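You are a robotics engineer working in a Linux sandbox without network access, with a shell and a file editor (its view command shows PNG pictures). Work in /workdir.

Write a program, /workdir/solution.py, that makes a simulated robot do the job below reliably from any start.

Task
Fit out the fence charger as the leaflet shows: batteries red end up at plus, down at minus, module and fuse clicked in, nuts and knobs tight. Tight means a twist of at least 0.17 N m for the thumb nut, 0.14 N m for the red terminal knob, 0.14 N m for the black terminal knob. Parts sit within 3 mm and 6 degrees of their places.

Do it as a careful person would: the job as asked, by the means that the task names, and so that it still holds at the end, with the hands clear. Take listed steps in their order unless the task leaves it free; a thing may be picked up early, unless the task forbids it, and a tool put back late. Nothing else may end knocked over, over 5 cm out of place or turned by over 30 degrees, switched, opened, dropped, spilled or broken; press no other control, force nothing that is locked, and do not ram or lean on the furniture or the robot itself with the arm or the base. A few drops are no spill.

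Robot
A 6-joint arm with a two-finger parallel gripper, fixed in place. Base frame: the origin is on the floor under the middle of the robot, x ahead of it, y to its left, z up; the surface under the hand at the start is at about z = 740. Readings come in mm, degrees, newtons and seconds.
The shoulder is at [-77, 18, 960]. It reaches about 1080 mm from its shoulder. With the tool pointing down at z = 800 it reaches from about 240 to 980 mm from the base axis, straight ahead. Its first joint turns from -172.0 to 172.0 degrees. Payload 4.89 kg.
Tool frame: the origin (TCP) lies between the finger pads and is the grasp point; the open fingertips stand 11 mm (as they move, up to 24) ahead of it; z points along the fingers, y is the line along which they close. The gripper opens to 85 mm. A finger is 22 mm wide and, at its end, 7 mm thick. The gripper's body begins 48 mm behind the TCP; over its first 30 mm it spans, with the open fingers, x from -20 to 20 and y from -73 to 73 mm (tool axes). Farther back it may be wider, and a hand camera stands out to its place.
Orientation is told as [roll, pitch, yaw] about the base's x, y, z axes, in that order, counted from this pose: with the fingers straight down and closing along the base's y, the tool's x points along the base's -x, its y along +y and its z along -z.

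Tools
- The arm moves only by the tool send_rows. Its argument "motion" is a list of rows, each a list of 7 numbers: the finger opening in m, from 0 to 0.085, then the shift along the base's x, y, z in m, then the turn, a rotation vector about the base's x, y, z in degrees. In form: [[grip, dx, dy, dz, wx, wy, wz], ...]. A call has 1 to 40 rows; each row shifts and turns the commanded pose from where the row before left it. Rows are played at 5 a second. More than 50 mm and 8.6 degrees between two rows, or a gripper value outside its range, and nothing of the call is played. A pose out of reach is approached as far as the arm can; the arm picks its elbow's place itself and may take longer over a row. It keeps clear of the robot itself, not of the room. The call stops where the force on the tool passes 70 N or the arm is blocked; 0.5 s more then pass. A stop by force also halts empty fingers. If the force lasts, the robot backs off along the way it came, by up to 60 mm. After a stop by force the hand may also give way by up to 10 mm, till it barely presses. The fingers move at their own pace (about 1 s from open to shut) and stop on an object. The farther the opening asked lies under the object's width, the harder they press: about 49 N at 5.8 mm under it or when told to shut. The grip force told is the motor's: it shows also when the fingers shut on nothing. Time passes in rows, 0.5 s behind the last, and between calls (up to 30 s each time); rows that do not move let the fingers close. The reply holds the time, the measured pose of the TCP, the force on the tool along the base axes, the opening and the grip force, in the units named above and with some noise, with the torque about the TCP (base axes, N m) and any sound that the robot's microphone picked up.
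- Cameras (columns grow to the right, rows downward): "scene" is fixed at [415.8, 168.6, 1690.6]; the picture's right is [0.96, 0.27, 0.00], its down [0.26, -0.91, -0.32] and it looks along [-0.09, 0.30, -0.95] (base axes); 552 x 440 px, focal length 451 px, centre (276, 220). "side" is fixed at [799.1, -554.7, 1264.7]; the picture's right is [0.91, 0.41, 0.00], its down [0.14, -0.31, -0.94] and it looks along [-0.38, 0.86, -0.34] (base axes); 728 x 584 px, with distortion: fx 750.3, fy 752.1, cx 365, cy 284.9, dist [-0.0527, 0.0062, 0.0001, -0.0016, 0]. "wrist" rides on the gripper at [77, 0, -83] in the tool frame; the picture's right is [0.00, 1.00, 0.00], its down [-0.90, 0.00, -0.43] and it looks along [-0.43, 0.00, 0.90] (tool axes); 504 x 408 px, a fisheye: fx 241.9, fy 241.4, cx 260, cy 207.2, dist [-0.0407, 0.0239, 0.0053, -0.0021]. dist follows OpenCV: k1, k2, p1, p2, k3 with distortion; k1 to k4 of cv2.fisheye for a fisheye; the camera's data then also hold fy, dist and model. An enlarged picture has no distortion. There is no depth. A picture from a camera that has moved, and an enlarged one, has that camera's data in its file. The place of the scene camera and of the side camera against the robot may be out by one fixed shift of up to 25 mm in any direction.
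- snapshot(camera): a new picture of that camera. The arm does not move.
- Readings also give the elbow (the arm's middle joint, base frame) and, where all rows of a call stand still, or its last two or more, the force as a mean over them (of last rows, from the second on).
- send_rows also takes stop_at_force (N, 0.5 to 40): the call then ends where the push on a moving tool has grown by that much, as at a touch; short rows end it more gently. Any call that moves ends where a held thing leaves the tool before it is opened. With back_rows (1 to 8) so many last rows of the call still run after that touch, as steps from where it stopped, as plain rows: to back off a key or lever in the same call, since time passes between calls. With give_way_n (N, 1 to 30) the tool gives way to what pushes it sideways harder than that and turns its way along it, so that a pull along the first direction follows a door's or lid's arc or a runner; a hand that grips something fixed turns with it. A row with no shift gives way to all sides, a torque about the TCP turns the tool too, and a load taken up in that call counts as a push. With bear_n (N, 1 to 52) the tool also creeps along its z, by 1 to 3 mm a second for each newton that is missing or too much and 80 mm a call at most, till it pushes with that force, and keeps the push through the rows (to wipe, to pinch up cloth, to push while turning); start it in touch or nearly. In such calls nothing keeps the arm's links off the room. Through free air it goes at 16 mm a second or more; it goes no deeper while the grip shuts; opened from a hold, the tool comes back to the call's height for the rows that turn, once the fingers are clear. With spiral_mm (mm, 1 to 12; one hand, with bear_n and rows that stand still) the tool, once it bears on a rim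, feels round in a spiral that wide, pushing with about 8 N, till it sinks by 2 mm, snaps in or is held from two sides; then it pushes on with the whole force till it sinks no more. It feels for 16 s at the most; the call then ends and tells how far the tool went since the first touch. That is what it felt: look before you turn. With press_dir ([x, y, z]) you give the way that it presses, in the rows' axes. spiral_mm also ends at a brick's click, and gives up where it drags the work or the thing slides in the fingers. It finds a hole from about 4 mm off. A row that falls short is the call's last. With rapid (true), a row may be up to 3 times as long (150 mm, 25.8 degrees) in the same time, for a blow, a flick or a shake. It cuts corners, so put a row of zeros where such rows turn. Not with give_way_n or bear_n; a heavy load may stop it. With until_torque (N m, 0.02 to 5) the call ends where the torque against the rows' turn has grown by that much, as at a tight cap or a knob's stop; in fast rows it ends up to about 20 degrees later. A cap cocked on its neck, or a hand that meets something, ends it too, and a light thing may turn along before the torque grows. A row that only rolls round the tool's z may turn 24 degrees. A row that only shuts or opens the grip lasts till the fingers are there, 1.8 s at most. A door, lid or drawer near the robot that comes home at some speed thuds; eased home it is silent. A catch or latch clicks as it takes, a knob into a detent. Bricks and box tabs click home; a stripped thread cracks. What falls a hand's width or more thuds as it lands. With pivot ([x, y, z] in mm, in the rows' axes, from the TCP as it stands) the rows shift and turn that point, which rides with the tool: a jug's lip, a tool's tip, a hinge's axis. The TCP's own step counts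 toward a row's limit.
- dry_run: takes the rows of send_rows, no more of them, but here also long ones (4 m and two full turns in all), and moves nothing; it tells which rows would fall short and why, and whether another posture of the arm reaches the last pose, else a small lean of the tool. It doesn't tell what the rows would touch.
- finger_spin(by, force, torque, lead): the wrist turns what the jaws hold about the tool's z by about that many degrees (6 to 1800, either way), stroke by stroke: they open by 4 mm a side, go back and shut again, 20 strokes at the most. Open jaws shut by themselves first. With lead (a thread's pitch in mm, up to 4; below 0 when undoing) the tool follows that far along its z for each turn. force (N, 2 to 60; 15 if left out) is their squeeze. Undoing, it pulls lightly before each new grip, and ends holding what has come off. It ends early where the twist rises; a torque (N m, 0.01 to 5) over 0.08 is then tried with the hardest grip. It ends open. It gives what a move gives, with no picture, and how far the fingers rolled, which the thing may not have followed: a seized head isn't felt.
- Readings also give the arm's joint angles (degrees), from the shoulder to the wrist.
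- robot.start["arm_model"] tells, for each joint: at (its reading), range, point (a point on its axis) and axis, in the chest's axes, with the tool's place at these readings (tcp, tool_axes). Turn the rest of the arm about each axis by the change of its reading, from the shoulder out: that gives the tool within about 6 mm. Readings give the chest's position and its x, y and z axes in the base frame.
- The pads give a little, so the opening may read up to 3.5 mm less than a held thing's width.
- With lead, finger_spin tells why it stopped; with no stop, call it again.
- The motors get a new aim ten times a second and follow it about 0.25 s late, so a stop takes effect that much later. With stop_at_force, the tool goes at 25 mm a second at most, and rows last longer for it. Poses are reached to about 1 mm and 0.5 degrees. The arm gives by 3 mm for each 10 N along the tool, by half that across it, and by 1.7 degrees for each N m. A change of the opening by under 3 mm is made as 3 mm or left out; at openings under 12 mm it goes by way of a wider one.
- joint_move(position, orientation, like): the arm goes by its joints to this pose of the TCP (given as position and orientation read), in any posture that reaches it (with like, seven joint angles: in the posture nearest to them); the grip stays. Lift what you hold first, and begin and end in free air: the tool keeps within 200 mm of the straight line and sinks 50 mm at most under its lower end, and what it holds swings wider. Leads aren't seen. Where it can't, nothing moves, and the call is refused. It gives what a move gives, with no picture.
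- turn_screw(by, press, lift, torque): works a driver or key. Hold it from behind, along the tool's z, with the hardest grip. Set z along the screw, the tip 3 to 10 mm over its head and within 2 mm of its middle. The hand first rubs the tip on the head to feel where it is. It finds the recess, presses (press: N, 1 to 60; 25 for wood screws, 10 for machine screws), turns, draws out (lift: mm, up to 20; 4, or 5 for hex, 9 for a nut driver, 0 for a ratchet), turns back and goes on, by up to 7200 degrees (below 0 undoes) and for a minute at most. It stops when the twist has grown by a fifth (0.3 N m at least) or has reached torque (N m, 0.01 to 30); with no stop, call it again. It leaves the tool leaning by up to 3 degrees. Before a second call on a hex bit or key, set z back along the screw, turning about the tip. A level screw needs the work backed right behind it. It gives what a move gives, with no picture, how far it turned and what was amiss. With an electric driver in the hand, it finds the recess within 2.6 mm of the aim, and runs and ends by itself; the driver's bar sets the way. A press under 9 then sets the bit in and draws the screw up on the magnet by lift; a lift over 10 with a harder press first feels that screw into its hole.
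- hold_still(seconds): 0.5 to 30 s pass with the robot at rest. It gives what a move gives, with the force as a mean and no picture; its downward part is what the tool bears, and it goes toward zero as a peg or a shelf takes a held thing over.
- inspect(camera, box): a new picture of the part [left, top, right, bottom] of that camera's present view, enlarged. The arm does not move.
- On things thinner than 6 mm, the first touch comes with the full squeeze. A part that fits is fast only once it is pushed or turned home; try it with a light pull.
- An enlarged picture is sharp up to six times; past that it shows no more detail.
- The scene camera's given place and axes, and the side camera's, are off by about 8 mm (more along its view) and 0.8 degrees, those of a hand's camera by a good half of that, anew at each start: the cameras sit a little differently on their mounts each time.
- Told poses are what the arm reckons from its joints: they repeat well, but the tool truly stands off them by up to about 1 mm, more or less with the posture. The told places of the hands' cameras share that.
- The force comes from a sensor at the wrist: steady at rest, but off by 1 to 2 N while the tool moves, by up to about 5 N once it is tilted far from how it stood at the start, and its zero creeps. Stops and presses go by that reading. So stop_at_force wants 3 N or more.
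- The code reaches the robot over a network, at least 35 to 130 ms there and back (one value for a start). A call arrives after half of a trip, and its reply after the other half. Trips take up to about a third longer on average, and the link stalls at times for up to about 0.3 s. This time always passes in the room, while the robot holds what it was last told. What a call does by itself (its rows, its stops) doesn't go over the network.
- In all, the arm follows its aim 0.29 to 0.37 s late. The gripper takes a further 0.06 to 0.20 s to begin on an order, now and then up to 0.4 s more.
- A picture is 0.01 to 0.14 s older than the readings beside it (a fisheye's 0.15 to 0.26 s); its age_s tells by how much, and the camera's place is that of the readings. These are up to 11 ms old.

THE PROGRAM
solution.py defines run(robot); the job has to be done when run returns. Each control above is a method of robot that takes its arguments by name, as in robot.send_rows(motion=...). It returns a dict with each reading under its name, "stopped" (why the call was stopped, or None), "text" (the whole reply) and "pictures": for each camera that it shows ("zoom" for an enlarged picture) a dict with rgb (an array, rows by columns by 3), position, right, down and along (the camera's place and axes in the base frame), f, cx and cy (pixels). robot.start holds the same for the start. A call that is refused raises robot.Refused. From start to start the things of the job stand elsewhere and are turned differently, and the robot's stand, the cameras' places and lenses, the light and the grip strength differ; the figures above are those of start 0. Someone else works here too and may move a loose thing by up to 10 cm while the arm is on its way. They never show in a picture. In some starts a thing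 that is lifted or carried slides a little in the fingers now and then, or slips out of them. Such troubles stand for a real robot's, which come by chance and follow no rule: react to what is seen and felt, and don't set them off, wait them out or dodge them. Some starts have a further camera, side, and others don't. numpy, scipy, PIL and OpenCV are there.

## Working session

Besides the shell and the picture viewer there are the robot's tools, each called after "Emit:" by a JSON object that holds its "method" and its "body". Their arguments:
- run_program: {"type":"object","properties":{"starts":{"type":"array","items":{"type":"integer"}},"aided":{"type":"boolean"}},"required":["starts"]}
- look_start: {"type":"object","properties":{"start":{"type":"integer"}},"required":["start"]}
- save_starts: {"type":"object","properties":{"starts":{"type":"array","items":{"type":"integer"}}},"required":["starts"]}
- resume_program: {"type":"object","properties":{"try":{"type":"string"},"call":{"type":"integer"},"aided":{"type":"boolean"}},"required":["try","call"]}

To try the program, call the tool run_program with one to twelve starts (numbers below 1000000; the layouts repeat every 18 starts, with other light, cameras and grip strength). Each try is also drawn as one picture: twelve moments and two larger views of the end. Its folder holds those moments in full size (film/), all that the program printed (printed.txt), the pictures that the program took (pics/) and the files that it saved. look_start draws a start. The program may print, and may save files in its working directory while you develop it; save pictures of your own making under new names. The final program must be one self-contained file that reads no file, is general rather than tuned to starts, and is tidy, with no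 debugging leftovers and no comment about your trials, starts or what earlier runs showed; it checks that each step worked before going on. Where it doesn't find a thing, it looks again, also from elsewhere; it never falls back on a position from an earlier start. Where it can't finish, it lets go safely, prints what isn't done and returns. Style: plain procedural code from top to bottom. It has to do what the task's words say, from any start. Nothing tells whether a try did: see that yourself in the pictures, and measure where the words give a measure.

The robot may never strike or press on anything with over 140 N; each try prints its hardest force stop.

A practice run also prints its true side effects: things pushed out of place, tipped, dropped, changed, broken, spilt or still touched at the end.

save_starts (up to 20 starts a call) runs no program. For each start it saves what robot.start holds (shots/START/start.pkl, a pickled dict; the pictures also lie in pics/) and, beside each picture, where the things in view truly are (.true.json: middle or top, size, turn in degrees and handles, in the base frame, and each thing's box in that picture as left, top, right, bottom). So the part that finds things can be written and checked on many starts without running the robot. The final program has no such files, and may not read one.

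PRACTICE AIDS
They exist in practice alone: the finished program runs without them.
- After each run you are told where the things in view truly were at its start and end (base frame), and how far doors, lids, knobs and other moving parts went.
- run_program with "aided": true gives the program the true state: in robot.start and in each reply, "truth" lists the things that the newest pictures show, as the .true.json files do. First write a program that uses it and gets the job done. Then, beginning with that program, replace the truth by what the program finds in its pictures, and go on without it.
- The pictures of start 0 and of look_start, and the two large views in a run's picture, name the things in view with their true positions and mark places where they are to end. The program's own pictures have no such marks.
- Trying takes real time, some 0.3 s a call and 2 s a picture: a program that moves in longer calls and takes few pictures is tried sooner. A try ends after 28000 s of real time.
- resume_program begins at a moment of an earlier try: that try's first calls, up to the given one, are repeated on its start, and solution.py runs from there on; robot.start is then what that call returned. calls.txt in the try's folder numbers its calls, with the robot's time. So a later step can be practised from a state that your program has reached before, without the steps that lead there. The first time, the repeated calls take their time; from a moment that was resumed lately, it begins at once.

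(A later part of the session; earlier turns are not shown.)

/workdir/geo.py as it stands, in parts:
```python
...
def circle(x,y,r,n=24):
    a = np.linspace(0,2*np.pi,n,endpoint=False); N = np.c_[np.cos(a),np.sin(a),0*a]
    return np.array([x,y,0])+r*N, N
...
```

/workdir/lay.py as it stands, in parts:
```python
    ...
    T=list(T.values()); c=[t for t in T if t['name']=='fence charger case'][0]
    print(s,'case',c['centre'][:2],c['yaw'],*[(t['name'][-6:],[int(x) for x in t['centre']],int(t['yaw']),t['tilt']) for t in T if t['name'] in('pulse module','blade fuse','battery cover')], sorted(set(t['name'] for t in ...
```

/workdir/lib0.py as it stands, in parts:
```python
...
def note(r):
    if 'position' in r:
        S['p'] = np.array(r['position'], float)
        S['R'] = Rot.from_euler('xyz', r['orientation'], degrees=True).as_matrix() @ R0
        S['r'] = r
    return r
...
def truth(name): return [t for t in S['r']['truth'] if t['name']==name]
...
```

```bash
cd /workdir; cat > vis.py <<'E'
import cv2
import numpy as np
from scipy.spatial import ConvexHull
from scipy.spatial.transform import Rotation

# ------------------------------------------------------------------ geometry
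# Lengths are in mm and angles in degrees. Poses are 4 x 4 matrices.

X, Y, Z = np.eye(3)
inv = np.linalg.inv
norm = np.linalg.norm


def shift(v):
    pose = np.eye(4)
    pose[:3, 3] = v
    return pose


def turn(v):
    pose = np.eye(4)
    pose[:3, :3] = Rotation.from_rotvec(v, degrees=True).as_matrix()
    return pose


def turn_of(pose):
    return Rotation.from_matrix(pose[:3, :3]).as_rotvec(degrees=True)


def apply(pose, points):
    return np.asarray(points) @ pose[:3, :3].T + pose[:3, 3]


def heading(v):
    return np.degrees(np.arctan2(v[1], v[0]))


def towards(angle):
    return turn(angle * Z)[:3, 0]


def wrap(angle):
    return (angle + 180) % 360 - 180


def nudged(pose, twist):
    """The pose shifted by twist[:3] and turned about its own origin by twist[3:]."""
    result = turn(twist[3:]) @ pose
    result[:3, 3] = pose[:3, 3] + twist[:3]
    return result


def block(length, width, low, high, x=0., y=0., bevel=0.):
    half = np.array([length, width, high - low]) / 2
    signs = np.array([[i, j, k] for i in (-1, 1) for j in (-1, 1) for k in (-1, 1)])
    corners = np.vstack([signs * (half - bevel * (1 - axis)) for axis in (X, Y, Z)])
    return np.unique(corners + [x, y, (low + high) / 2], axis=0)


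def lathe(profile, x=0., y=0.):
    a = np.radians(np.arange(0, 360, 10))
    return np.vstack([np.c_[x + r * np.cos(a), y + r * np.sin(a), z + 0 * a] for r, z in profile])


def planes_of(points):
    return np.unique(ConvexHull(points).equations.round(6), axis=0)


def solid(points, colour, outline=True):
    return dict(points=points, colour=colour, planes=planes_of(points), outline=outline)


def mark(points, colour, face=1):
    """A flat outline, seen from above (face 1) or from below (face -1)."""
    return dict(points=points, colour=colour, planes=None, outline=True, face=face)


# ------------------------------------------------------------------ the kit
# A part's origin is the middle of its lower end as fitted, with z up.

CASE_HEIGHT = 48.
BORES = [(x, y) for y in (-23.6, 23.6) for x in (-107.2, -60., -12.8)]
SIGNS = [(x, np.sign(y) * 54.1) for x, y in BORES]
STUDS = [(-136., 0.), (16., 0.)]
TERMINALS = {'red knob': (66., -38.), 'black knob': (122., -38.)}
SOCKETS = {'module': (117., 32.), 'fuse': (62., 32.)}
COVER_SEAT = (-60., 0.)
KNOB = [(12.3, 5.), (12.3, 18.), (11.3, 19.6), (8., 21.1), (3., 21.9)]
SHAPES = {
    'case': [mark(block(300, 124, 0, 0), 'green')]
    + [mark(lathe([(6.4, 0)], *xy), None) for xy in SIGNS]
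    + [mark(lathe([(17, 0)], *TERMINALS[c + ' knob']), c) for c in ('red', 'black')]
    + [mark(block(50.6, 36.6, 0, 0, *SOCKETS['module']), None),
       mark(block(46.4, 32.4, 0, 0, *SOCKETS['module']), None),
       mark(block(36.6, 16.6, 0, 0, *SOCKETS['fuse']), None),
       mark(block(32.4, 12.4, 0, 0, *SOCKETS['fuse']), None)],
    'battery': [solid(lathe([(15.9, 0), (16.5, .6), (16.5, 40.5)]), 'blue'),
                solid(lathe([(16.5, 40.5), (16.5, 59.4), (15.9, 60)]), 'red')],
    'cover': [solid(block(172, 92, 0, 26.5, bevel=.6), 'grey'),
              solid(block(50, 14, 26.5, 42.5), 'grey', False)]
    + [mark(lathe([(3.75, 26.5)], x), None) for x in (-76, 76)],
    'nut': [solid(lathe([(11.5, 4), (11.5, 14)]), 'brass', False),
            solid(lathe([(8, 0), (8, 4)]), 'brass', False),
            mark(lathe([(11.7, 14)]), 'brass'), mark(lathe([(3.7, 14)]), None)],
    'red knob': [solid(lathe(KNOB), 'red'), solid(lathe([(8, 0), (8, 5)]), 'red', False)],
    'black knob': [solid(lathe(KNOB), 'black'), solid(lathe([(8, 0), (8, 5)]), 'black', False)],
    'module': [solid(block(44, 30, 10, 48, bevel=.9), 'orange'), solid(block(24, 8, 0, 10, bevel=.3), 'black')],
    'fuse': [solid(block(29, 9, 10, 32, bevel=.6), 'yellow'), solid(block(20, 2.5, 0, 10), 'grey')],
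    'holder': [solid(block(50, 100, 0, 16), 'brown')],
}

W = {}  # what is known of the robot and the scene


# ------------------------------------------------------------------ cameras

def view_of(picture, on_hand=True):
    axes = Rotation.from_matrix([picture['right'], picture['down'], picture['along']]).as_matrix()
    told = shift(picture['position'])
    told[:3, :3] = axes.T
    return dict(rgb=picture['rgb'].astype(np.float32), told=told, on_hand=on_hand,
                f=picture['f'], centre=np.array([picture['cx'], picture['cy']]))


def eye_of(view):
    return view['told'] @ W['mount'] if view['on_hand'] else view['told']


def project(view, points):
    c = apply(inv(eye_of(view)), points)
    return view['f'] * c[..., :2] / np.maximum(c[..., 2:], 1.) + view['centre']


def sample(image, pixels):
    pixels = pixels.astype(np.float32)
    return cv2.remap(image, pixels[..., 0], pixels[..., 1], cv2.INTER_LINEAR, borderMode=cv2.BORDER_REPLICATE)


def in_frame(view, pixels, margin=0.):
    return ((pixels > margin) & (pixels < np.array(view['rgb'].shape[1::-1]) - 1 - margin)).all(-1)


def level_grid(middle, half, step):
    d = np.arange(-half, half + step / 2, step)
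    x, y = np.meshgrid(d, d)
    return np.dstack([x, y, 0 * x]) + middle


def screened(eye, points, planes):
    """Which points a convex body hides from the eye."""
    a = planes[:, :3] @ eye + planes[:, 3] + .3
    b = points @ planes[:, :3].T + planes[:, 3] + .3
    t = a / np.where(abs(a - b) < 1e-9, 1e-9, a - b)
    enter = np.where((a > 0) & (b <= 0), t, 0).max(1)
    leave = np.where((a <= 0) & (b > 0), t, 1).min(1)
    return (enter < leave) & ~((a > 0) & (b > 0)).any(1)


def outline(kind, pose, view, spacing, screens=()):
    """Points on the outlines of a thing: places, pixels, outward normals, piece numbers, and which are in sight."""
    eye = eye_of(view)[:3, 3]
    own_eye = apply(inv(pose), eye)
    found = []
    for number, piece in enumerate(SHAPES[kind]):
        points = piece['points']
        if not piece['outline'] or (piece['planes'] is None and (own_eye[2] - points[0, 2]) * piece['face'] < 10):
            continue
        pixels = project(view, apply(pose, points))
        first = cv2.convexHull(pixels.astype(np.float32), returnPoints=False)[:, 0]
        second = np.roll(first, -1)
        side = pixels[second] - pixels[first]
        ends = np.r_[0, np.cumsum(norm(side, axis=1))]
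        count = int(np.clip(ends[-1] / spacing, 10, 90))
        k, share = np.divmod(np.interp((np.arange(count) + .5) / count * ends[-1], ends, np.arange(len(ends))), 1)
        k = k.astype(int)
        own = points[first[k]] + share[:, None] * (points[second[k]] - points[first[k]])
        hidden = np.zeros(count, bool)
        for other in SHAPES[kind]:
            if other is not piece and other['planes'] is not None:
                hidden |= screened(own_eye, own, other['planes'])
        normals = side[k, ::-1] * [1, -1] / norm(side[k], axis=1)[:, None]
        found.append(np.c_[apply(pose, own), normals, np.full(count, number)][~hidden])
    found = np.vstack(found) if found else np.zeros((0, 6))
    places = found[:, :3]
    pixels = project(view, places)
    seen = in_frame(view, pixels, 3)
    for planes in screens:
        seen &= ~screened(eye, places, planes)
    return places, pixels, found[:, 3:5], found[:, 5].astype(int), seen


def edge_offsets(view, pixels, normals, reach):
    """How far along each normal the clearest colour edge lies, and how strong it is."""
    s = np.arange(-reach - 1.5, reach + 1.6, .5)
    line = pixels[:, None] + s[:, None] * normals[:, None]
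    along = (normals[:, ::-1] * [1, -1])[:, None]
    profile = sum(sample(view['rgb'], line + k * along) for k in (-1, 0, 1)) / 3
    strength = norm(profile[:, 4:] - profile[:, :-4], axis=2)
    s = s[2:-2]
    rows = np.arange(len(pixels))
    k = (strength * np.exp(-.5 * (s / reach) ** 2))[:, 1:-1].argmax(1) + 1
    a, b, c = strength[rows, k - 1], strength[rows, k], strength[rows, k + 1]
    return s[k] + .5 * np.clip(.5 * (a - c) / np.minimum(a - 2 * b + c, -1e-6), -1, 1), b


def refine(kind, pose, views, freedoms, reaches, screens=(), calibrate=False):
    """Moves a thing along the given twists till its outlines lie on the edges in the views.

    Gives the pose and the share of the outline that has an edge under it. With calibrate,
    the hand camera's seat on its mount is adjusted along with it.
    """
    freedoms = np.array(freedoms, float)
    support = 0.
    for reach in reaches:
        slopes, misses, weights = [], [], []
        for view in views:
            places, pixels, normals, _, seen = outline(kind, pose, view, 5, screens)
            if seen.sum() < 8:
                continue
            places, pixels, normals = places[seen], pixels[seen], normals[seen]
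            offsets, strength = edge_offsets(view, pixels, normals, reach)
            eye = eye_of(view)
            c = apply(inv(eye), places)
            own = view['f'] / c[:, 2:] * np.c_[normals, -(normals * c[:, :2]).sum(1) / c[:, 2]]
            world = own @ eye[:3, :3].T
            slope = np.c_[world, np.radians(np.cross(places - pose[:3, 3], world))] @ freedoms.T
            slopes.append(np.c_[slope, -own, -np.radians(np.cross(c, own))] if calibrate else slope)
            misses.append(offsets)
            weights.append(np.clip((strength - 6) / 25, 0, 1))
        if not slopes:
            return pose, 0.
        slope, miss, weight = np.vstack(slopes), np.concatenate(misses), np.concatenate(weights)
        step = np.zeros(slope.shape[1])
        for scale in (1., .5, .25, .25):
            w = weight / (1 + ((miss - slope @ step) / max(.5, scale * reach)) ** 2)
            step = np.linalg.solve(slope.T @ (w[:, None] * slope) + .05 * np.eye(len(step)), slope.T @ (w * miss))
        pose = nudged(pose, step[:len(freedoms)] @ freedoms)
        if calibrate:
            W['mount'] = W['mount'] @ shift(step[-6:-3]) @ turn(step[-3:])
        support = np.mean((abs(miss - slope @ step) < max(1.2, .35 * view['f'] / c[:, 2].mean())) & (weight > .3))
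    return pose, support


FREE = np.eye(6)
ON_TABLE = FREE[[0, 1, 5]]
E
cat > t1.py <<'E'
from vis import *
import pickle,json
def tpose(t):
    h={'fence charger case':-3,'battery':30.75,'battery cover':21.25,'thumb nut':7,'pulse module':24,'blade fuse':16}.get(t['name'],11)
    return t,h
out={}
for s in [19,20,21,22,23,24,26,27,28,29,30]:
    L=pickle.load(open(f'runs/008_start{s}/log.pkl','rb')); T=json.load(open(f'runs/008_start{s}/truth.json'))
    c=[t for t in T if t['name']=='fence charger case'][0]
    W['mount']=np.eye(4); V=[view_of(l['pic']) for l in L[:4]]
    pose=shift(np.array(c['centre'])+[0,0,3])@turn(c['yaw']*Z)
    pose,sup=refine('case',pose,V,FREE[[0,1,2,5]],(8,8,6,6,4,4,3,2,2,2),calibrate=True)
    print(s,round(sup,2),(pose[:3,3]-c['centre']).round(2),round(wrap(heading(pose[:3,0])-c['yaw']),2),W['mount'][:3,3].round(2),turn_of(W['mount']).round(2),[ (refine('case',pose,[v],ON_TABLE,(2,2))[0]-pose)[:2,3].round(2).tolist() for v in V])
    out[s]=(W['mount'],pose)
pickle.dump(out,open('cal.pkl','wb'))
E
time python3 t1.py
```

```text
19 0.89 [0.5  0.45 2.21] -0.1 [-0.04 -1.99 -7.97] [-0.36 -0.52  0.07] [[-0.07, 0.05], [0.04, -0.01], [0.04, 0.01], [-0.01, -0.02]]
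20 0.94 [0.32 0.53 1.55] -0.4 [ 1.01 -2.15  8.02] [-0.19  0.37  0.11] [[0.13, -0.1], [-0.05, 0.01], [-0.05, 0.1], [-0.01, -0.05]]
21 0.91 [-0.54 -1.15  4.38] 0.84 [-1.82 -1.02 -0.6 ] [-0.5  -0.06 -0.37] [[0.02, -0.03], [-0.04, 0.07], [0.04, -0.02], [0.0, 0.02]]
22 0.91 [0.34 0.68 3.02] 0.07 [-0.61 -0.2  -8.81] [0.22 0.26 0.38] [[-0.02, 0.01], [0.06, 0.05], [0.01, -0.07], [-0.04, 0.01]]
23 0.92 [-0.58 -0.52  3.36] 0.69 [0.54 4.67 7.47] [-0.    0.11 -0.48] [[-0.12, -0.15], [-0.03, 0.19], [0.13, -0.06], [0.0, 0.02]]
24 0.91 [0.1  0.35 1.94] -0.63 [-0.25  0.68  3.37] [-0.28 -0.18  0.4 ] [[-0.05, -0.0], [0.04, 0.02], [-0.0, 0.03], [0.04, -0.08]]
26 0.89 [-0.2   2.11  3.25] 0.09 [0.58 2.15 5.63] [-0.34 -0.45 -0.08] [[-0.07, -0.04], [-0.04, 0.08], [0.04, -0.02], [0.04, -0.03]]
27 0.9 [-0.44  0.49  3.62] 0.63 [-2.98  1.89 -8.54] [ 0.08  0.57 -0.86] [[-0.05, -0.09], [-0.02, 0.11], [0.17, -0.1], [-0.08, 0.02]]
28 0.9 [-1.29  0.5   2.31] 0.37 [ 4.48 -1.06  0.78] [-0.14  0.68  0.04] [[-0.03, 0.02], [0.01, -0.03], [0.0, 0.03], [0.01, -0.02]]
29 0.88 [ 0.17 -0.59  3.45] -0.21 [-1.65  0.38  2.61] [-0.38  0.32  0.05] [[0.06, 0.01], [0.02, -0.0], [-0.04, -0.0], [-0.02, 0.03]]
30 0.92 [-0.45  0.59  2.6 ] -0.07 [-0.97 -4.05 -4.13] [-0.2  -0.05 -0.01] [[0.05, 0.04], [0.0, -0.06], [-0.07, 0.07], [0.02, -0.08]]
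real	0m1.912s
user	0m1.877s
sys	0m0.136s
```

```bash
cd /workdir; cat > t2.py <<'E'
from vis import *
import pickle,json
import matplotlib; matplotlib.use('Agg'); import matplotlib.pyplot as plt
cal=pickle.load(open('cal.pkl','rb'))
D={}
rng=np.random.default_rng(0)
for s in cal:
    L=pickle.load(open(f'runs/008_start{s}/log.pkl','rb')); T=json.load(open(f'runs/008_start{s}/truth.json'))
    W['mount'],case=cal[s]
    for l in L:
        if l['tag']=='fish': continue
        v=view_of(l['pic']); I=cv2.GaussianBlur(v['rgb'],(0,0),1.2)
        lg=np.log(I+6); F=np.dstack([lg[...,0]-lg[...,1],lg[...,2]-lg[...,1],lg[...,1]])
        wood=(F[...,0]>.2)&(F[...,0]<.7)&(F[...,1]<-.25)&(F[...,1]>-.9)
        ref=np.median(F[wood],0)
        def add(n,P):
            u=project(v,np.atleast_2d(P))
            for q in u[in_frame(v,u,4)]:
                if q[1]>340 and l['tag'] in('case','over') : continue
                D.setdefault(n,[]).append(np.r_[sample(F,q[None,None])[0,0]-ref,ref,s])
        for t in T:
            c=np.array(t['centre']); n=t['name']; top=np.r_[c[:2],t['foot_top_z'][1]]
            if n=='thumb nut': add(n,top+np.array([[8,0,0],[-8,0,0],[0,8,0]]))
            elif n=='battery':
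                d=towards(t['yaw']+90); add(n,[top+d*21-2*Z,top-d*21-2*Z])
            elif n=='battery cover': add(n,apply(shift(np.r_[c[:2],766.5])@turn(t['yaw']*Z),[[50,25,0],[-50,-25,0]]))
            elif n=='fence charger case': add(n,apply(case,[[40,0,0],[90,0,0]]))
            elif n in('pulse module','blade fuse','red terminal knob','black terminal knob'): add(n+('' if t['tilt'] or n[0] in 'rb' else ' up'),top)
        if l['tag']=='case':
            P=apply(case,np.c_[rng.uniform(-150,150,12),np.sign(case[:2,1]@-case[:2,3])*rng.uniform(100,220,12),np.full(12,-48)]); add('table',P)
        elif l['tag']!='over' and l['tag']!='battery':
            for q in rng.uniform(10,490,(6,2)):
                if abs(q-252).max()>170: D.setdefault('table',[]).append(np.r_[sample(F,q[None,None])[0,0]-ref,ref,s])
f,a=plt.subplots(1,2,figsize=(20,10))
for n,d in D.items():
    d=np.array(d); a[0].scatter(d[:,0],d[:,1],s=8,label=n); a[1].scatter(d[:,0],d[:,2],s=8)
    print(n,len(d),np.percentile(d[:,:3],[10,50,90],axis=0).T.round(2).tolist())
print(np.percentile(d[:,3:6],[0,50,100],axis=0).round(2))
a[0].legend(); a[0].grid(); a[1].grid(); plt.tight_layout(); plt.savefig('v/a.png',dpi=80)
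E
python3 t2.py
```

```text
Traceback (most recent call last):
  File "/workdir/t2.py", line 3, in <module>
    import matplotlib; matplotlib.use('Agg'); import matplotlib.pyplot as plt
    ^^^^^^^^^^^^^^^^^
ModuleNotFoundError: No module named 'matplotlib'
```

View /workdir/v/a.png

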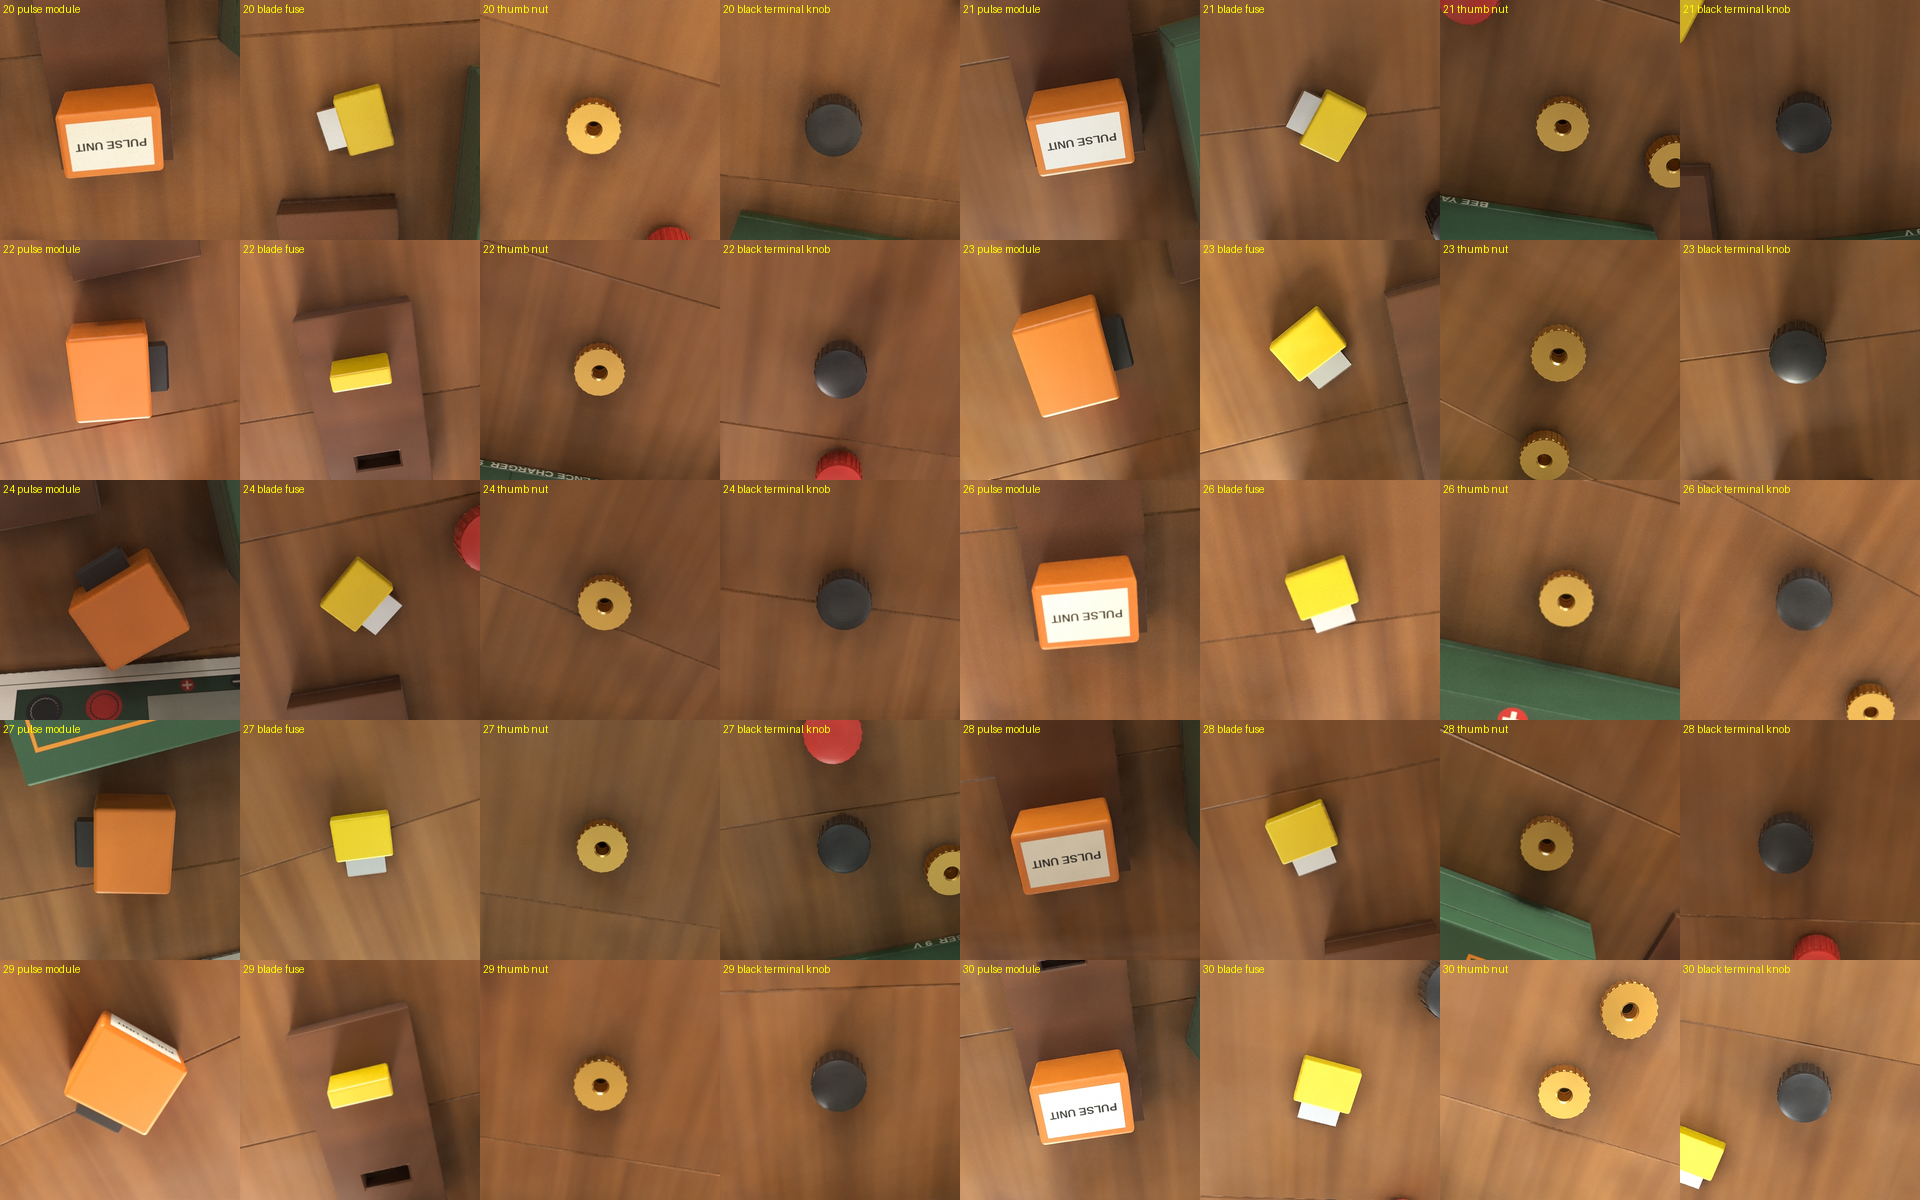

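```bash
cd /workdir; python3 - <<'E'
s=open('t2.py').read()
s=s.replace("import matplotlib; matplotlib.use('Agg'); import matplotlib.pyplot as plt\n","")
s=s[:s.index('f,a=plt')]+'''
M=np.full((650,1300,3),255,np.uint8)
C=[(0,120,0),(200,0,0),(120,120,120),(0,170,200),(0,0,255),(0,0,0),(0,110,255),(0,220,220),(20,60,110),(255,0,255),(255,200,0),(100,255,100)]
for k,(n,d) in enumerate(D.items()):
    d=np.array(d)
    for r in d:
        cv2.circle(M,(int(325+r[0]*250),int(400-r[1]*250)),1,C[k],-1); cv2.circle(M,(int(975+r[0]*250),int(300-r[2]*250)),1,C[k],-1)
    cv2.putText(M,n,(1130,20+k*15),0,.4,C[k])
    print(n,len(d),np.percentile(d[:,:3],[10,50,90],axis=0).T.round(2).tolist())
print(np.percentile(d[:,3:6],[0,50,100],axis=0).round(2))
cv2.imwrite('v/b.png',M)
'''
open('t2.py','w').write(s)
E
python3 t2.py
```

```text
fence charger case 103 [[-0.66, -0.64, -0.62], [0.13, 0.14, 0.16], [-0.08, 0.03, 0.11]]
battery 240 [[-0.61, -0.17, 0.68], [0.27, 0.42, 0.69], [-0.23, 0.03, 0.6]]
thumb nut 408 [[-0.15, -0.12, -0.08], [-0.33, -0.27, -0.23], [0.29, 0.44, 0.6]]
red terminal knob 75 [[0.58, 0.65, 0.7], [0.29, 0.3, 0.33], [-0.4, -0.26, -0.15]]
black terminal knob 69 [[-0.35, -0.34, -0.32], [0.37, 0.39, 0.41], [-0.54, -0.42, -0.26]]
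blade fuse 51 [[-0.35, -0.28, -0.22], [-1.04, -0.74, -0.42], [0.68, 0.8, 0.92]]
table 596 [[-0.03, -0.0, 0.02], [-0.04, -0.0, 0.06], [-0.15, 0.02, 0.13]]
pulse module 14 [[-0.04, 0.14, 0.18], [-0.29, -0.26, -0.14], [0.29, 0.39, 0.57]]
battery cover 43 [[-0.39, -0.38, -0.36], [0.36, 0.38, 0.4], [0.6, 0.73, 0.82]]
pulse module up 15 [[-0.37, -0.35, -0.34], [0.31, 0.36, 0.38], [0.49, 0.73, 0.86]]
[[ 0.33 -0.49  4.19]
 [ 0.39 -0.44  4.53]
 [ 0.42 -0.37  4.99]]
```

View /workdir/v/b.png

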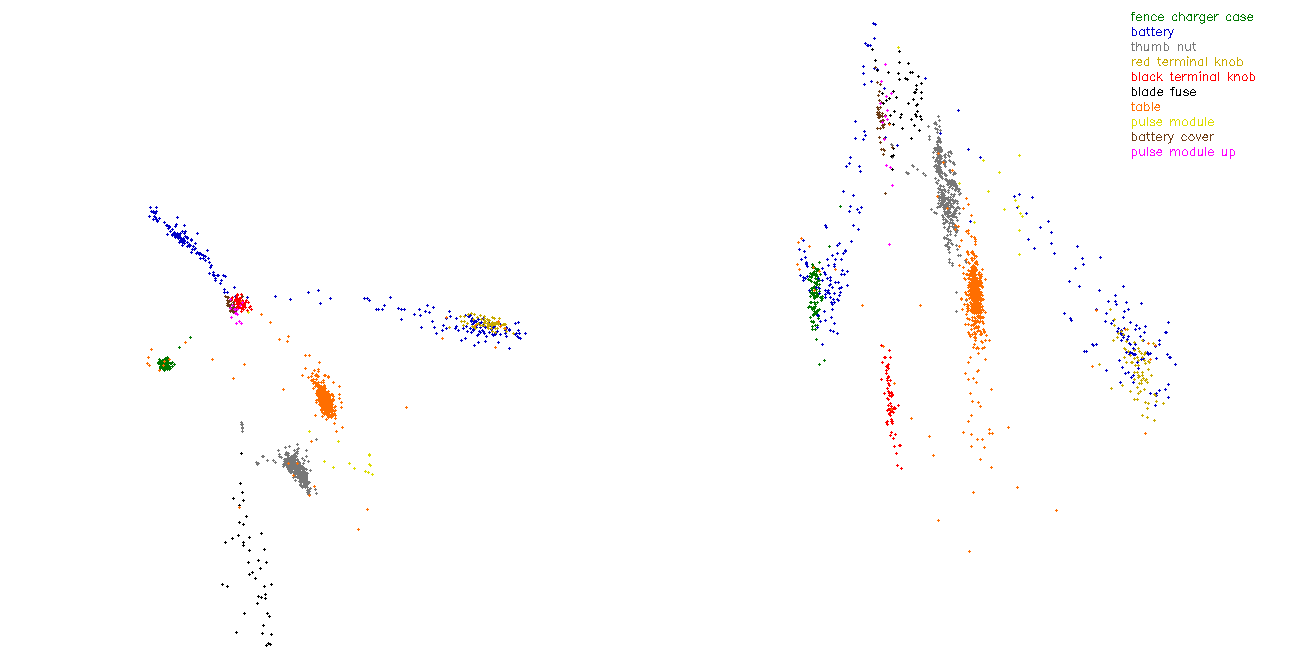

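```bash
cd /workdir; cat runs/005_start0/solution.py; cut -c1-190 runs/005_start0/printed.txt | head -70
```

```text
import sys; sys.path.insert(0,'/workdir')
from lib0 import *
def run(robot):
    resume(robot,(45,0))
    g=np.array([455.3,235.1,793.])
    sweep(g+Z*150,-34.9,0,grip=30); goto(g+Z*20,tool(-34.9)); brief(goto(g,tool(-34.9),step=5,stop_at_force=6,hold=1),'down')
    brief(jaws(0),'shut'); brief(goto(g+Z*110,step=20),'lift'); wz(S['p']+S['R']@[40,0,30],150)
    h=cp(-60,0,26.5+26.5); R=tool(-45.92)
    sweep(h+Z*70,-45.92,0); goto(h+Z*24,R,hold=1); brief(goto(h+Z*24,R,hold=2),'hover'); wz(S['p']+S['R']@[76,0,26],50); wz(S['p']+S['R']@[40,0,30],150); side(h)
    brief(goto(h-Z*3,R,step=2,stop_at_force=8,hold=2),'in'); print(S['r']['text'], h)
    brief(jaws(30)); goto(S['p']+Z*80); print(tr('battery cover'))
    for n,x in (([215,529.3],16),([149,567.3],-136)):
        g=np.r_[n,740+23.7+3]
        sweep(g+Z*130,45,0,grip=36); goto(g+Z*20,tool(45)); brief(goto(g,tool(45),step=5,stop_at_force=6,hold=1),'down')
        brief(jaws(0),'shut'); brief(goto(g+Z*130),'lift'); wz(S['p']+S['R']@[0,0,20],50)
        h=cp(x,0,42+23.7+3); R=tool(45)
        sweep(h+Z*40,45,0); goto(h+Z*5,R,hold=1); brief(goto(h+Z*5,R,hold=2),'hover'); wz(S['p']+S['R']@[0,0,30],60)
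        brief(goto(h-Z*15,R,step=1,stop_at_force=5,hold=2),'on'); print(h, tr('thumb nut')); side(h-Z*20,30)
        for k in range(4):
            r=note(robot.finger_spin(by=1800,force=15,torque=0.25,lead=1.0)); brief(r,'spin'); print(tr('thumb nut'))
            if k==0: print(r['text'])
            if r['stopped']: break
        side(h-Z*20,30); S['grip']=36; jaws(36); goto(S['p']+Z*60); S['yt']=(S['r']['orientation'][2],0)
down t 170.2 p [455.8, 235.1, 793.2] o [-0.4, -0.3, -35.0] F [0.6, -0.8, 1.1] T [0.08, 0.08, 0.0] gap 29.7 0.1 stop None 
shut t 171.8 p [455.6, 235.1, 793.2] o [-0.4, -0.3, -35.0] F [0.5, -0.4, 1.4] T [0.02, 0.08, 0.01] gap 14.0 48.3 stop None {'mean force': [0.47, -0.52, 1.4]}
lift t 173.8 p [455.1, 235.1, 903.0] o [-0.4, -0.2, -35.0] F [0.0, -0.2, -1.0] T [0.0, 0.0, 0.0] gap 14.0 48.5 stop None 
hover t 179.4 p [351.3, 550.3, 864.8] o [0.0, -0.1, -46.1] F [0.5, -0.1, -0.7] T [-0.03, 0.07, 0.02] gap 14.0 48.2 stop None {'mean force': [0.28, -0.09, -0.88]}
in t 183.9 p [351.6, 549.7, 841.2] o [-0.2, -0.3, -45.8] F [-1.5, -2.9, 6.7] T [-0.2, 0.4, -0.05] gap 14.0 49.3 stop None {'mean force': [-0.55, -2.01, 4.86]}
clock: 183.9
position: [351.6, 549.7, 841.2]
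orientation: [-0.2, -0.3, -45.8]
wrist_force: [-1.5, -2.9, 6.7]
mean force: [-0.55, -2.01, 4.86]
wrist_torque: [-0.2, 0.4, -0.05]
finger_gap: 14.0
grip_force: 49.3
joint angles: [49.7, 28.9, 0.0, 100.4, 129.2, 90.3, 95.5]
elbow: [188.0, 161.0, 1332.1]
joints allow a turn about the tool's z of: [80.0, -270.0]
chest position: [-0.3, -0.1, 960.2]
chest axes: [[1.0, 0.0, 0.0001], [0.0, 1.0, 0.0001], [-0.0001, -0.0001, 1.0]] [351.16027515 549.9021504  841.        ]
 t 186.2 p [351.5, 549.5, 841.1] o [-0.1, -0.3, -45.6] F [0.6, -0.8, 0.1] T [0.08, 0.1, 0.01] gap 30.0 0.0 stop None {'mean force': [0.49, -1.03, 0.11]}
[([352.0, 549.0, 809.0], 134.0, 0)]
down t 194.5 p [215.5, 528.9, 767.4] o [0.2, 0.1, 44.8] F [0.8, -0.2, 1.1] T [-0.01, 0.11, 0.0] gap 35.9 0.1 stop None 
shut t 196.1 p [215.4, 528.9, 767.4] o [0.2, 0.1, 45.4] F [0.4, -0.3, 0.9] T [0.02, 0.07, 0.0] gap 24.0 48.6 stop None {'mean force': [0.48, -0.33, 0.95]}
lift t 197.7 p [215.3, 529.2, 895.6] o [-0.2, 0.1, 45.4] F [0.3, 0.4, -0.2] T [-0.09, 0.04, 0.01] gap 0.0 16.3 stop stopped in row 4: the held thing left the tool; the commanded pose is now 
hover t 202.3 p [403.7, 495.3, 861.7] o [-0.2, 0.1, 44.9] F [0.2, -0.1, -0.2] T [0.01, 0.01, 0.0] gap 0.0 37.2 stop None {'mean force': [0.34, -0.07, -0.03]}
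on t 205.4 p [403.8, 495.2, 853.6] o [-0.2, 0.1, 44.9] F [0.8, -0.1, 1.3] T [0.01, 0.08, 0.01] gap 0.0 39.0 stop stopped in row 12: the force on the tool changed by as much as was asked; the
[404.03059329 495.30609323 856.7       ] [([149.0, 567.0, 747.0], -100.0, 0), ([214.0, 529.0, 747.0], -29.0, 0)]
spin t 208.0 p [403.8, 495.2, 853.6] o [-0.2, 0.1, 44.9] F [0.4, -0.3, 1.0] T [0.0, 0.04, 0.01] gap 0.0 38.3 stop the jaws are shut, and hold nothing {'mean force': [0.47, -0.32, 0.99], 'fin
[([149.0, 567.0, 747.0], -100.0, 0), ([214.0, 529.0, 747.0], -29.0, 0)]
clock: 208.0
position: [403.8, 495.2, 853.6]
orientation: [-0.2, 0.1, 44.9]
wrist_force: [0.4, -0.3, 1.0]
mean force: [0.47, -0.32, 0.99]
wrist_torque: [0.0, 0.04, 0.01]
finger_gap: 0.0
grip_force: 38.3
joint angles: [42.5, 25.7, 0.0, 103.4, 129.0, 90.2, -2.4]
elbow: [190.9, 129.0, 1343.1]
chest position: [-0.2, -0.0, 960.2]
chest axes: [[1.0, 0.0, 0.0], [0.0, 1.0, 0.0], [0.0, 0.0, 1.0]]
fingers rolled: 0.0
strokes: 0
stopped: the jaws are shut, and hold nothing
down t 216.8 p [148.9, 567.4, 766.8] o [-0.2, 0.1, 44.9] F [0.4, -0.4, 0.5] T [0.03, 0.05, 0.01] gap 35.9 0.1 stop None 
shut t 218.4 p [148.8, 567.4, 766.8] o [-0.2, 0.1, 44.9] F [0.2, -0.1, 0.5] T [0.02, 0.04, 0.0] gap 24.0 48.6 stop None {'mean force': [0.31, -0.17, 0.51]}
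lift t 220.0 p [148.8, 567.3, 896.9] o [-0.2, 0.1, 44.9] F [0.0, 0.0, -0.1] T [-0.04, 0.0, 0.01] gap 24.0 49.1 stop None 
hover t 224.3 p [298.2, 604.7, 861.8] o [-0.1, 0.0, 45.2] F [0.6, 0.4, 0.1] T [-0.08, 0.07, 0.02] gap 24.0 48.2 stop None {'mean force': [0.64, 0.35, -0.18]}
on t 227.3 p [298.2, 604.2, 854.8] o [-0.1, 0.0, 45.2] F [0.6, -0.9, -0.7] T [-0.01, 0.07, 0.0] gap 24.0 48.7 stop stopped in row 11: the force on the tool changed by as much as was asked; t
[298.28995701 604.49820758 856.7       ] [([298.0, 604.0, 835.0], -100.0, 0), ([214.0, 529.0, 747.0], -29.0, 0)]
spin t 292.4 p [298.4, 603.3, 853.3] o [0.2, -0.6, -95.0] F [-0.1, 0.1, 0.0] T [-0.03, -0.02, 0.0] gap 35.6 0.0 stop None {'mean force': [-0.07, 0.35, -0.07], 'fingers rolled': 1040.0, 'stro
[([298.0, 603.0, 825.0], -73.0, 0), ([214.0, 529.0, 747.0], -29.0, 0)]
clock: 292.4
position: [298.4, 603.3, 853.3]
orientation: [0.2, -0.6, -95.0]
wrist_force: [-0.1, 0.1, 0.0]
mean force: [-0.07, 0.35, -0.07]
wrist_torque: [-0.03, -0.02, 0.0]
finger_gap: 35.6
grip_force: 0.0
joint angles: [56.7, 30.9, 0.0, 94.7, 125.2, 90.4, 151.7]
elbow: [174.0, 186.1, 1325.0]
chest position: [-0.2, -0.0, 960.2]
chest axes: [[1.0, 0.0, 0.0], [0.0, 1.0, 0.0], [0.0, 0.0, 1.0]]
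fingers rolled: 1040.0
strokes: 7
spin t 318.4 p [298.2, 602.9, 855.7] o [0.2, 0.6, 71.4] F [1.2, -0.1, 0.0] T [-0.05, 0.17, 0.01] gap 0.0 38.8 stop the grip shut on nothing {'mean force': [1.48, 0.1, 0.69], 'fingers rolled'
[([298.0, 603.0, 825.0], -81.0, 0), ([214.0, 529.0, 747.0], -29.0, 0)]
```

```bash
cd /workdir; cat runs/007_start0/solution.py; cut -c1-200 runs/007_start0/printed.txt | head -75
```

```text
import sys,time; sys.path.insert(0,'/workdir')
from lib0 import *
def run(robot):
    resume(robot,(0,0)); t0=time.time()
    def b(r,t,n=None): print(t,r['clock'],r['position'],r['orientation'],r.get('mean force',r['wrist_force']),r['wrist_torque'][2],r['finger_gap'],(r['stopped'] or '')[:50],{k:v for k,v in r.items() if 'sound' in k or 'heard' in k} or '', tr(n) if n else '', round(time.time()-t0))
    body=np.array([548,535,755.])+0.8*hd(50)-4.6*hd(140)
    g=body+hd(140)*(-18)+Z*11; R=tool(-40,-55)
    sweep(g+Z*130,-40,-55,grip=56); goto(g+Z*35,R); b(goto(g,R,step=5,stop_at_force=8,hold=1),'down'); b(jaws(30),'shut')
    tip=S['R'].T@(body+hd(140)*29-S['p']); tip[1]=0
    b(goto(g+Z*130,step=25),'lift'); wz(S['p']+S['R']@[0,0,20],90)
    R=tool(44.08,35); h=cp(117,32)
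    sweep(h+Z*70-R@tip,44.08,35); goto(h+Z*5-R@tip,R,step=15,hold=1); b(goto(h+Z*5-R@tip,R,hold=2),'hover'); wz(h+Z*15,110); side(h+Z*15,30)
    for k in range(12):
        r=rows([[.03,0,0,-.002,0,0,0],[.03,0,0,0,0,0,0],[.03,0,0,0,0,0,0]]); b(r,'push %.1f'%(h-(S['p']+S['R']@tip))[2])
        if 'click' in r['text']: print(r['text'][-200:]); break
        if r['wrist_force'][2]>48: break
    b(jaws(54),'open','pulse module'); wz(h+Z*15,110); goto(S['p']+Z*120)
    g=np.array([523,346.3,785.7]); R=tool(-45)
    sweep(g+Z*120,-45,0,grip=22); goto(g+Z*30,R); b(goto(g,R,step=5,stop_at_force=8,hold=1),'down'); b(jaws(0),'shut')
    b(goto(g+Z*15,step=3,hold=1),'lift'); b(goto(g+Z*130,step=25),'lift'); wz(S['p']+S['R']@[0,0,25],50); side(S['p']-Z*25,20)
    R=tool(-45.92); h=cp(62,32,39.7)
    sweep(h+Z*70,-45.92,0); goto(h+Z*5,R,step=15,hold=1); b(goto(h+Z*5,R,hold=2),'hover'); wz(h-Z*30,80)
    for k in range(12):
        r=rows([[0,0,0,-.002,0,0,0],[0,0,0,0,0,0,0],[0,0,0,0,0,0,0]]); b(r,'push %.1f'%(h-S['p'])[2])
        if 'click' in r['text']: print(r['text'][-200:]); break
        if r['wrist_force'][2]>48: break
    b(jaws(20),'open','blade fuse'); goto(S['p']+Z*120)
    g=np.array([231,434.3,740+8+23.7]); R=tool(150)
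    sweep(g+Z*130,150,0,grip=37); goto(g+Z*30,R); b(goto(g,R,step=5,stop_at_force=8,hold=1),'down'); b(jaws(0),'shut')
    b(goto(g+Z*130,step=25),'lift'); wz(S['p']+S['R']@[0,0,20],50); side(S['p']-Z*25,20)
    h=cp(66,-38,16+8+23.7); sweep(h+Z*40,150,0); goto(h+Z*4,R,step=15,hold=1); b(goto(h+Z*4,R,hold=2),'hover'); wz(h-Z*30,80)
    b(goto(h-Z*16,R,step=2,stop_at_force=10,hold=2),'on','red terminal knob'); print(h)
    for k in range(12):
        r=rows([[0,0,0,-.001/15,0,0,-24]]*10,until_torque=0.1); b(r,'turn')
        if r['stopped']: break
        jaws(35); rows([[.035,0,0,0,0,0,24]]*10); jaws(0)
    side(h-Z*35,20); print(tr('red terminal knob'))
    for k in range(14):
        r=rows([[0,0,0,0,0,0,-5],[0,0,0,0,0,0,0],[0,0,0,0,0,0,0]]); b(r,'tight')
        if 'crack' in r['text']: print(r['text'][-200:]); break
    print(tr('red terminal knob'),tr('fence charger case'))
down 7.6 [566.3, 521.3, 766.0] [-0.2, 54.8, -40.2] [0.6, -1.0, -0.7] -0.02 56.4    4
shut 9.0 [566.3, 521.3, 766.1] [-0.2, 54.8, -40.2] [0.4, -1.04, -0.35] -0.06 44.0    5
lift 11.1 [565.3, 521.3, 895.5] [-0.2, 54.8, -40.2] [-0.3, -1.4, -2.2] -0.14 44.0    6
hover 18.9 [489.0, 437.4, 840.8] [0.2, -34.6, 44.3] [-0.09, -1.17, 0.51] 0.13 44.0    13
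push -3.4 20.6 [489.2, 437.5, 838.7] [0.2, -34.6, 44.3] [-0.21, -1.48, 0.17] 0.11 44.0    16
push -0.9 22.0 [489.2, 437.4, 836.2] [0.2, -34.6, 44.3] [-0.45, -1.45, 0.51] 0.11 44.0    17
push 1.0 23.4 [489.0, 437.2, 834.4] [0.2, -34.5, 44.3] [-0.92, -1.85, 1.17] 0.1 44.0    18
push 2.0 24.9 [488.8, 437.2, 833.3] [0.2, -34.6, 44.3] [-1.12, -1.23, 2.92] 0.04 44.0    20
push 2.5 26.2 [489.1, 436.9, 832.8] [0.3, -34.6, 44.3] [-2.27, -2.7, 6.78] 0.1 44.0    21
push 2.8 27.7 [488.9, 436.5, 832.5] [0.2, -35.0, 44.2] [-1.25, -2.97, 9.41] 0.07 44.0    22
push 2.9 29.1 [488.9, 436.4, 832.3] [0.1, -35.2, 44.2] [-1.5, -4.83, 13.18] 0.04 44.0    23
push 5.8 30.5 [489.1, 436.5, 829.4] [0.0, -35.1, 44.3] [-0.95, -4.23, 12.14] 0.11 44.0    25
push 5.8 31.9 [489.0, 436.5, 829.4] [-0.1, -35.2, 44.4] [-1.56, -4.73, 16.19] 0.09 44.0    26
push 6.4 33.3 [489.1, 436.7, 828.8] [0.0, -35.1, 44.4] [-3.87, -5.76, 19.31] 0.12 44.0    28
push 10.6 34.8 [489.0, 436.5, 824.6] [0.0, -35.2, 44.3] [-1.5, -4.37, 15.93] -0.01 44.0  {'heard': 'snap'}  29
push 10.6 36.2 [489.0, 436.5, 824.6] [0.0, -35.3, 44.4] [-4.37, -5.15, 19.34] 0.06 44.0    31
open 38.2 [489.0, 436.4, 824.5] [0.0, -35.2, 44.3] [-1.15, -0.97, 1.34] 0.04 54.0   [([497.0, 444.0, 802.0], 134.0, 0)] 34
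down 47.1 [523.5, 346.7, 786.6] [0.0, 0.4, -45.0] [0.1, -0.2, -0.5] 0.02 21.9    39
shut 48.7 [523.4, 346.7, 786.6] [0.0, 0.4, -45.0] [0.08, -0.38, -0.5] 0.01 8.9    40
lift 50.8 [523.3, 346.1, 800.3] [0.0, 0.4, -45.0] [0.0, -0.7, -0.6] -0.02 8.9    42
lift 52.5 [522.4, 346.0, 916.1] [0.0, 0.4, -45.0] [0.5, -0.2, -0.5] -0.01 8.9    43
hover 57.9 [459.2, 484.7, 832.0] [-0.2, 0.1, -46.0] [0.48, -1.15, -0.09] 0.01 8.9    50
push -3.2 59.5 [459.0, 484.5, 830.9] [-0.4, 0.0, -46.0] [-0.91, -1.59, 1.73] 0.0 8.9    53
push -2.6 60.9 [459.0, 484.0, 830.3] [-0.3, 0.1, -46.0] [-0.77, -1.54, 2.89] 0.0 8.9    54
push -1.5 62.3 [459.0, 484.2, 829.2] [-0.2, 0.0, -46.0] [-1.0, -1.7, 5.86] 0.01 8.9    56
push -0.4 63.7 [459.0, 484.1, 828.1] [-0.2, 0.0, -46.0] [-1.56, -1.79, 8.94] 0.01 8.9    57
push 0.8 65.1 [458.8, 484.0, 826.9] [-0.3, 0.0, -46.0] [-2.18, -2.28, 10.72] 0.0 8.9    59
push 1.2 66.6 [458.8, 484.0, 826.5] [-0.3, 0.0, -46.0] [-2.6, -2.5, 12.87] 0.0 8.9    60
push 1.8 68.0 [458.9, 484.3, 825.9] [-0.3, 0.0, -46.0] [-3.31, -3.11, 16.59] 0.01 8.9    62
push 2.4 69.4 [458.8, 484.1, 825.3] [-0.3, 0.0, -46.0] [-3.82, -3.48, 19.24] 0.0 8.9    63
push 6.4 70.8 [458.9, 484.3, 821.3] [-0.2, 0.0, -46.0] [-2.77, -3.56, 15.8] 0.0 8.9  {'heard': 'snap'}  65
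push 6.4 72.2 [458.9, 484.3, 821.3] [-0.1, 0.0, -46.0] [-3.6, -4.12, 19.87] 0.0 8.9    66
push 6.4 73.6 [458.9, 484.2, 821.3] [0.1, 0.0, -45.7] [-4.6, -5.05, 24.53] 0.03 8.9    68
push 6.4 75.0 [458.9, 484.2, 821.3] [0.1, 0.0, -45.8] [-5.58, -5.92, 28.95] 0.0 8.9    69
open 77.3 [458.9, 484.2, 821.3] [0.0, 0.0, -45.8] [0.38, -0.74, -0.19] 0.01 19.7   [([459.0, 484.0, 794.0], -46.0, 0)] 73
down 88.9 [230.9, 434.0, 771.3] [0.0, 0.0, 149.8] [0.0, -0.7, 0.1] 0.01 36.7    78
shut 90.5 [230.9, 434.0, 771.4] [0.0, 0.0, 149.8] [-0.06, -0.69, 0.19] 0.0 25.1    80
lift 92.5 [230.9, 434.5, 902.1] [0.1, 0.0, 149.8] [0.4, -1.2, -0.3] -0.01 25.1    82
hover 97.6 [412.0, 433.2, 839.5] [-0.1, 0.0, 149.9] [0.55, -0.75, 0.04] 0.01 25.1    88
on 99.8 [411.5, 432.9, 833.8] [-0.1, 0.0, 150.4] [0.1, -0.9, 0.7] 0.01 25.1 stopped in row 7: the force on the tool changed by  [([412.0, 433.0, 813.0], 69.0, 0)] 92
[411.51566875 432.95247548 835.7       ]
turn 102.8 [411.6, 432.5, 832.4] [0.1, -0.3, -89.5] [0.4, -3.2, -0.3] 0.0 25.1    95
turn 111.8 [411.4, 431.5, 831.9] [0.4, -0.3, -89.5] [-1.7, -3.6, 0.5] 0.03 25.1    104
turn 121.4 [411.5, 431.9, 831.5] [0.2, -0.2, -89.4] [-2.3, -4.2, 3.3] 0.04 25.1    114
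turn 131.3 [411.5, 432.2, 829.8] [0.3, 0.0, -89.4] [-2.5, -3.6, 0.5] 0.03 25.1    123
turn 140.8 [411.6, 431.5, 829.4] [0.5, -0.2, -89.9] [-2.8, -3.9, 1.3] 0.02 25.1    132
turn 149.7 [411.5, 431.8, 828.1] [0.3, -0.1, -89.4] [-3.0, -4.3, 3.2] 0.04 25.1    141
turn 158.7 [411.5, 431.9, 826.9] [0.1, -0.2, -89.3] [0.3, -3.6, -0.3] 0.03 24.8    148
turn 167.3 [411.7, 432.5, 826.4] [0.2, -0.1, -89.5] [-0.2, -4.5, 3.0] 0.02 25.1    157
turn 176.0 [411.6, 432.0, 824.9] [0.1, -0.2, -89.6] [1.0, -2.7, 0.0] 0.03 25.1    166
turn 184.8 [411.7, 432.2, 824.4] [0.4, 0.0, -79.4] [0.5, 0.3, 0.2] -0.18 25.1 stopped in row 10: the torque grew by the amount a   175
[([412.0, 432.0, 799.0], -158.0, 0)]
tight 186.5 [411.7, 432.2, 824.4] [0.4, 0.0, -83.3] [0.45, -0.23, 0.51] 0.23 25.1    179
tight 187.9 [411.7, 432.2, 824.3] [0.4, 0.0, -88.3] [0.85, 0.18, 0.57] 0.26 25.1    180
tight 189.3 [411.7, 432.3, 824.3] [0.4, 0.0, -93.1] [0.02, -0.49, 0.58] 0.38 25.1    182
tight 190.8 [411.7, 432.4, 824.3] [0.4, 0.0, -98.3] [0.22, -0.32, 0.16] 0.36 25.1    184
tight 192.2 [411.8, 432.5, 824.3] [0.4, 0.0, -103.2] [0.52, -0.13, -0.04] 0.38 25.1    186
tight 193.6 [411.8, 432.5, 824.3] [0.4, -0.1, -108.0] [0.52, -0.16, 0.36] 0.56 24.8    188
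tight 195.0 [411.9, 432.7, 824.3] [0.3, 0.0, -113.0] [0.65, -0.08, -0.35] 0.58 25.1    190
tight 196.4 [411.9, 432.6, 824.3] [0.3, -0.1, -118.0] [0.59, -0.43, 0.44] 0.49 25.1    192
tight 197.9 [411.9, 432.7, 824.3] [0.3, -0.1, -123.0] [0.55, -0.36, -0.04] 0.5 25.1    194
tight 199.3 [412.0, 432.7, 824.3] [0.3, -0.1, -128.2] [0.8, -0.1, 0.27] 0.45 25.1    196
tight 200.7 [412.1, 432.7, 824.3] [0.2, -0.1, -133.0] [0.55, -0.36, 0.24] 0.35 25.1    198
tight 202.1 [411.6, 432.2, 824.3] [0.1, -0.1, -138.0] [-1.36, 1.34, 0.01] 0.29 25.1    200
tight 203.1 [411.6, 432.1, 824.3] [0.1, -0.1, -138.1] [-1.8, 1.6, -0.4] 0.27 25.1    201
tight 204.1 [411.7, 432.1, 824.2] [0.0, -0.1, -138.2] [-4.0, 5.6, -0.2] 0.23 25.1    203
[([412.0, 432.0, 799.0], -171.0, 0)] [([393.0, 506.0, 785.0], -46.0, 0)]
```

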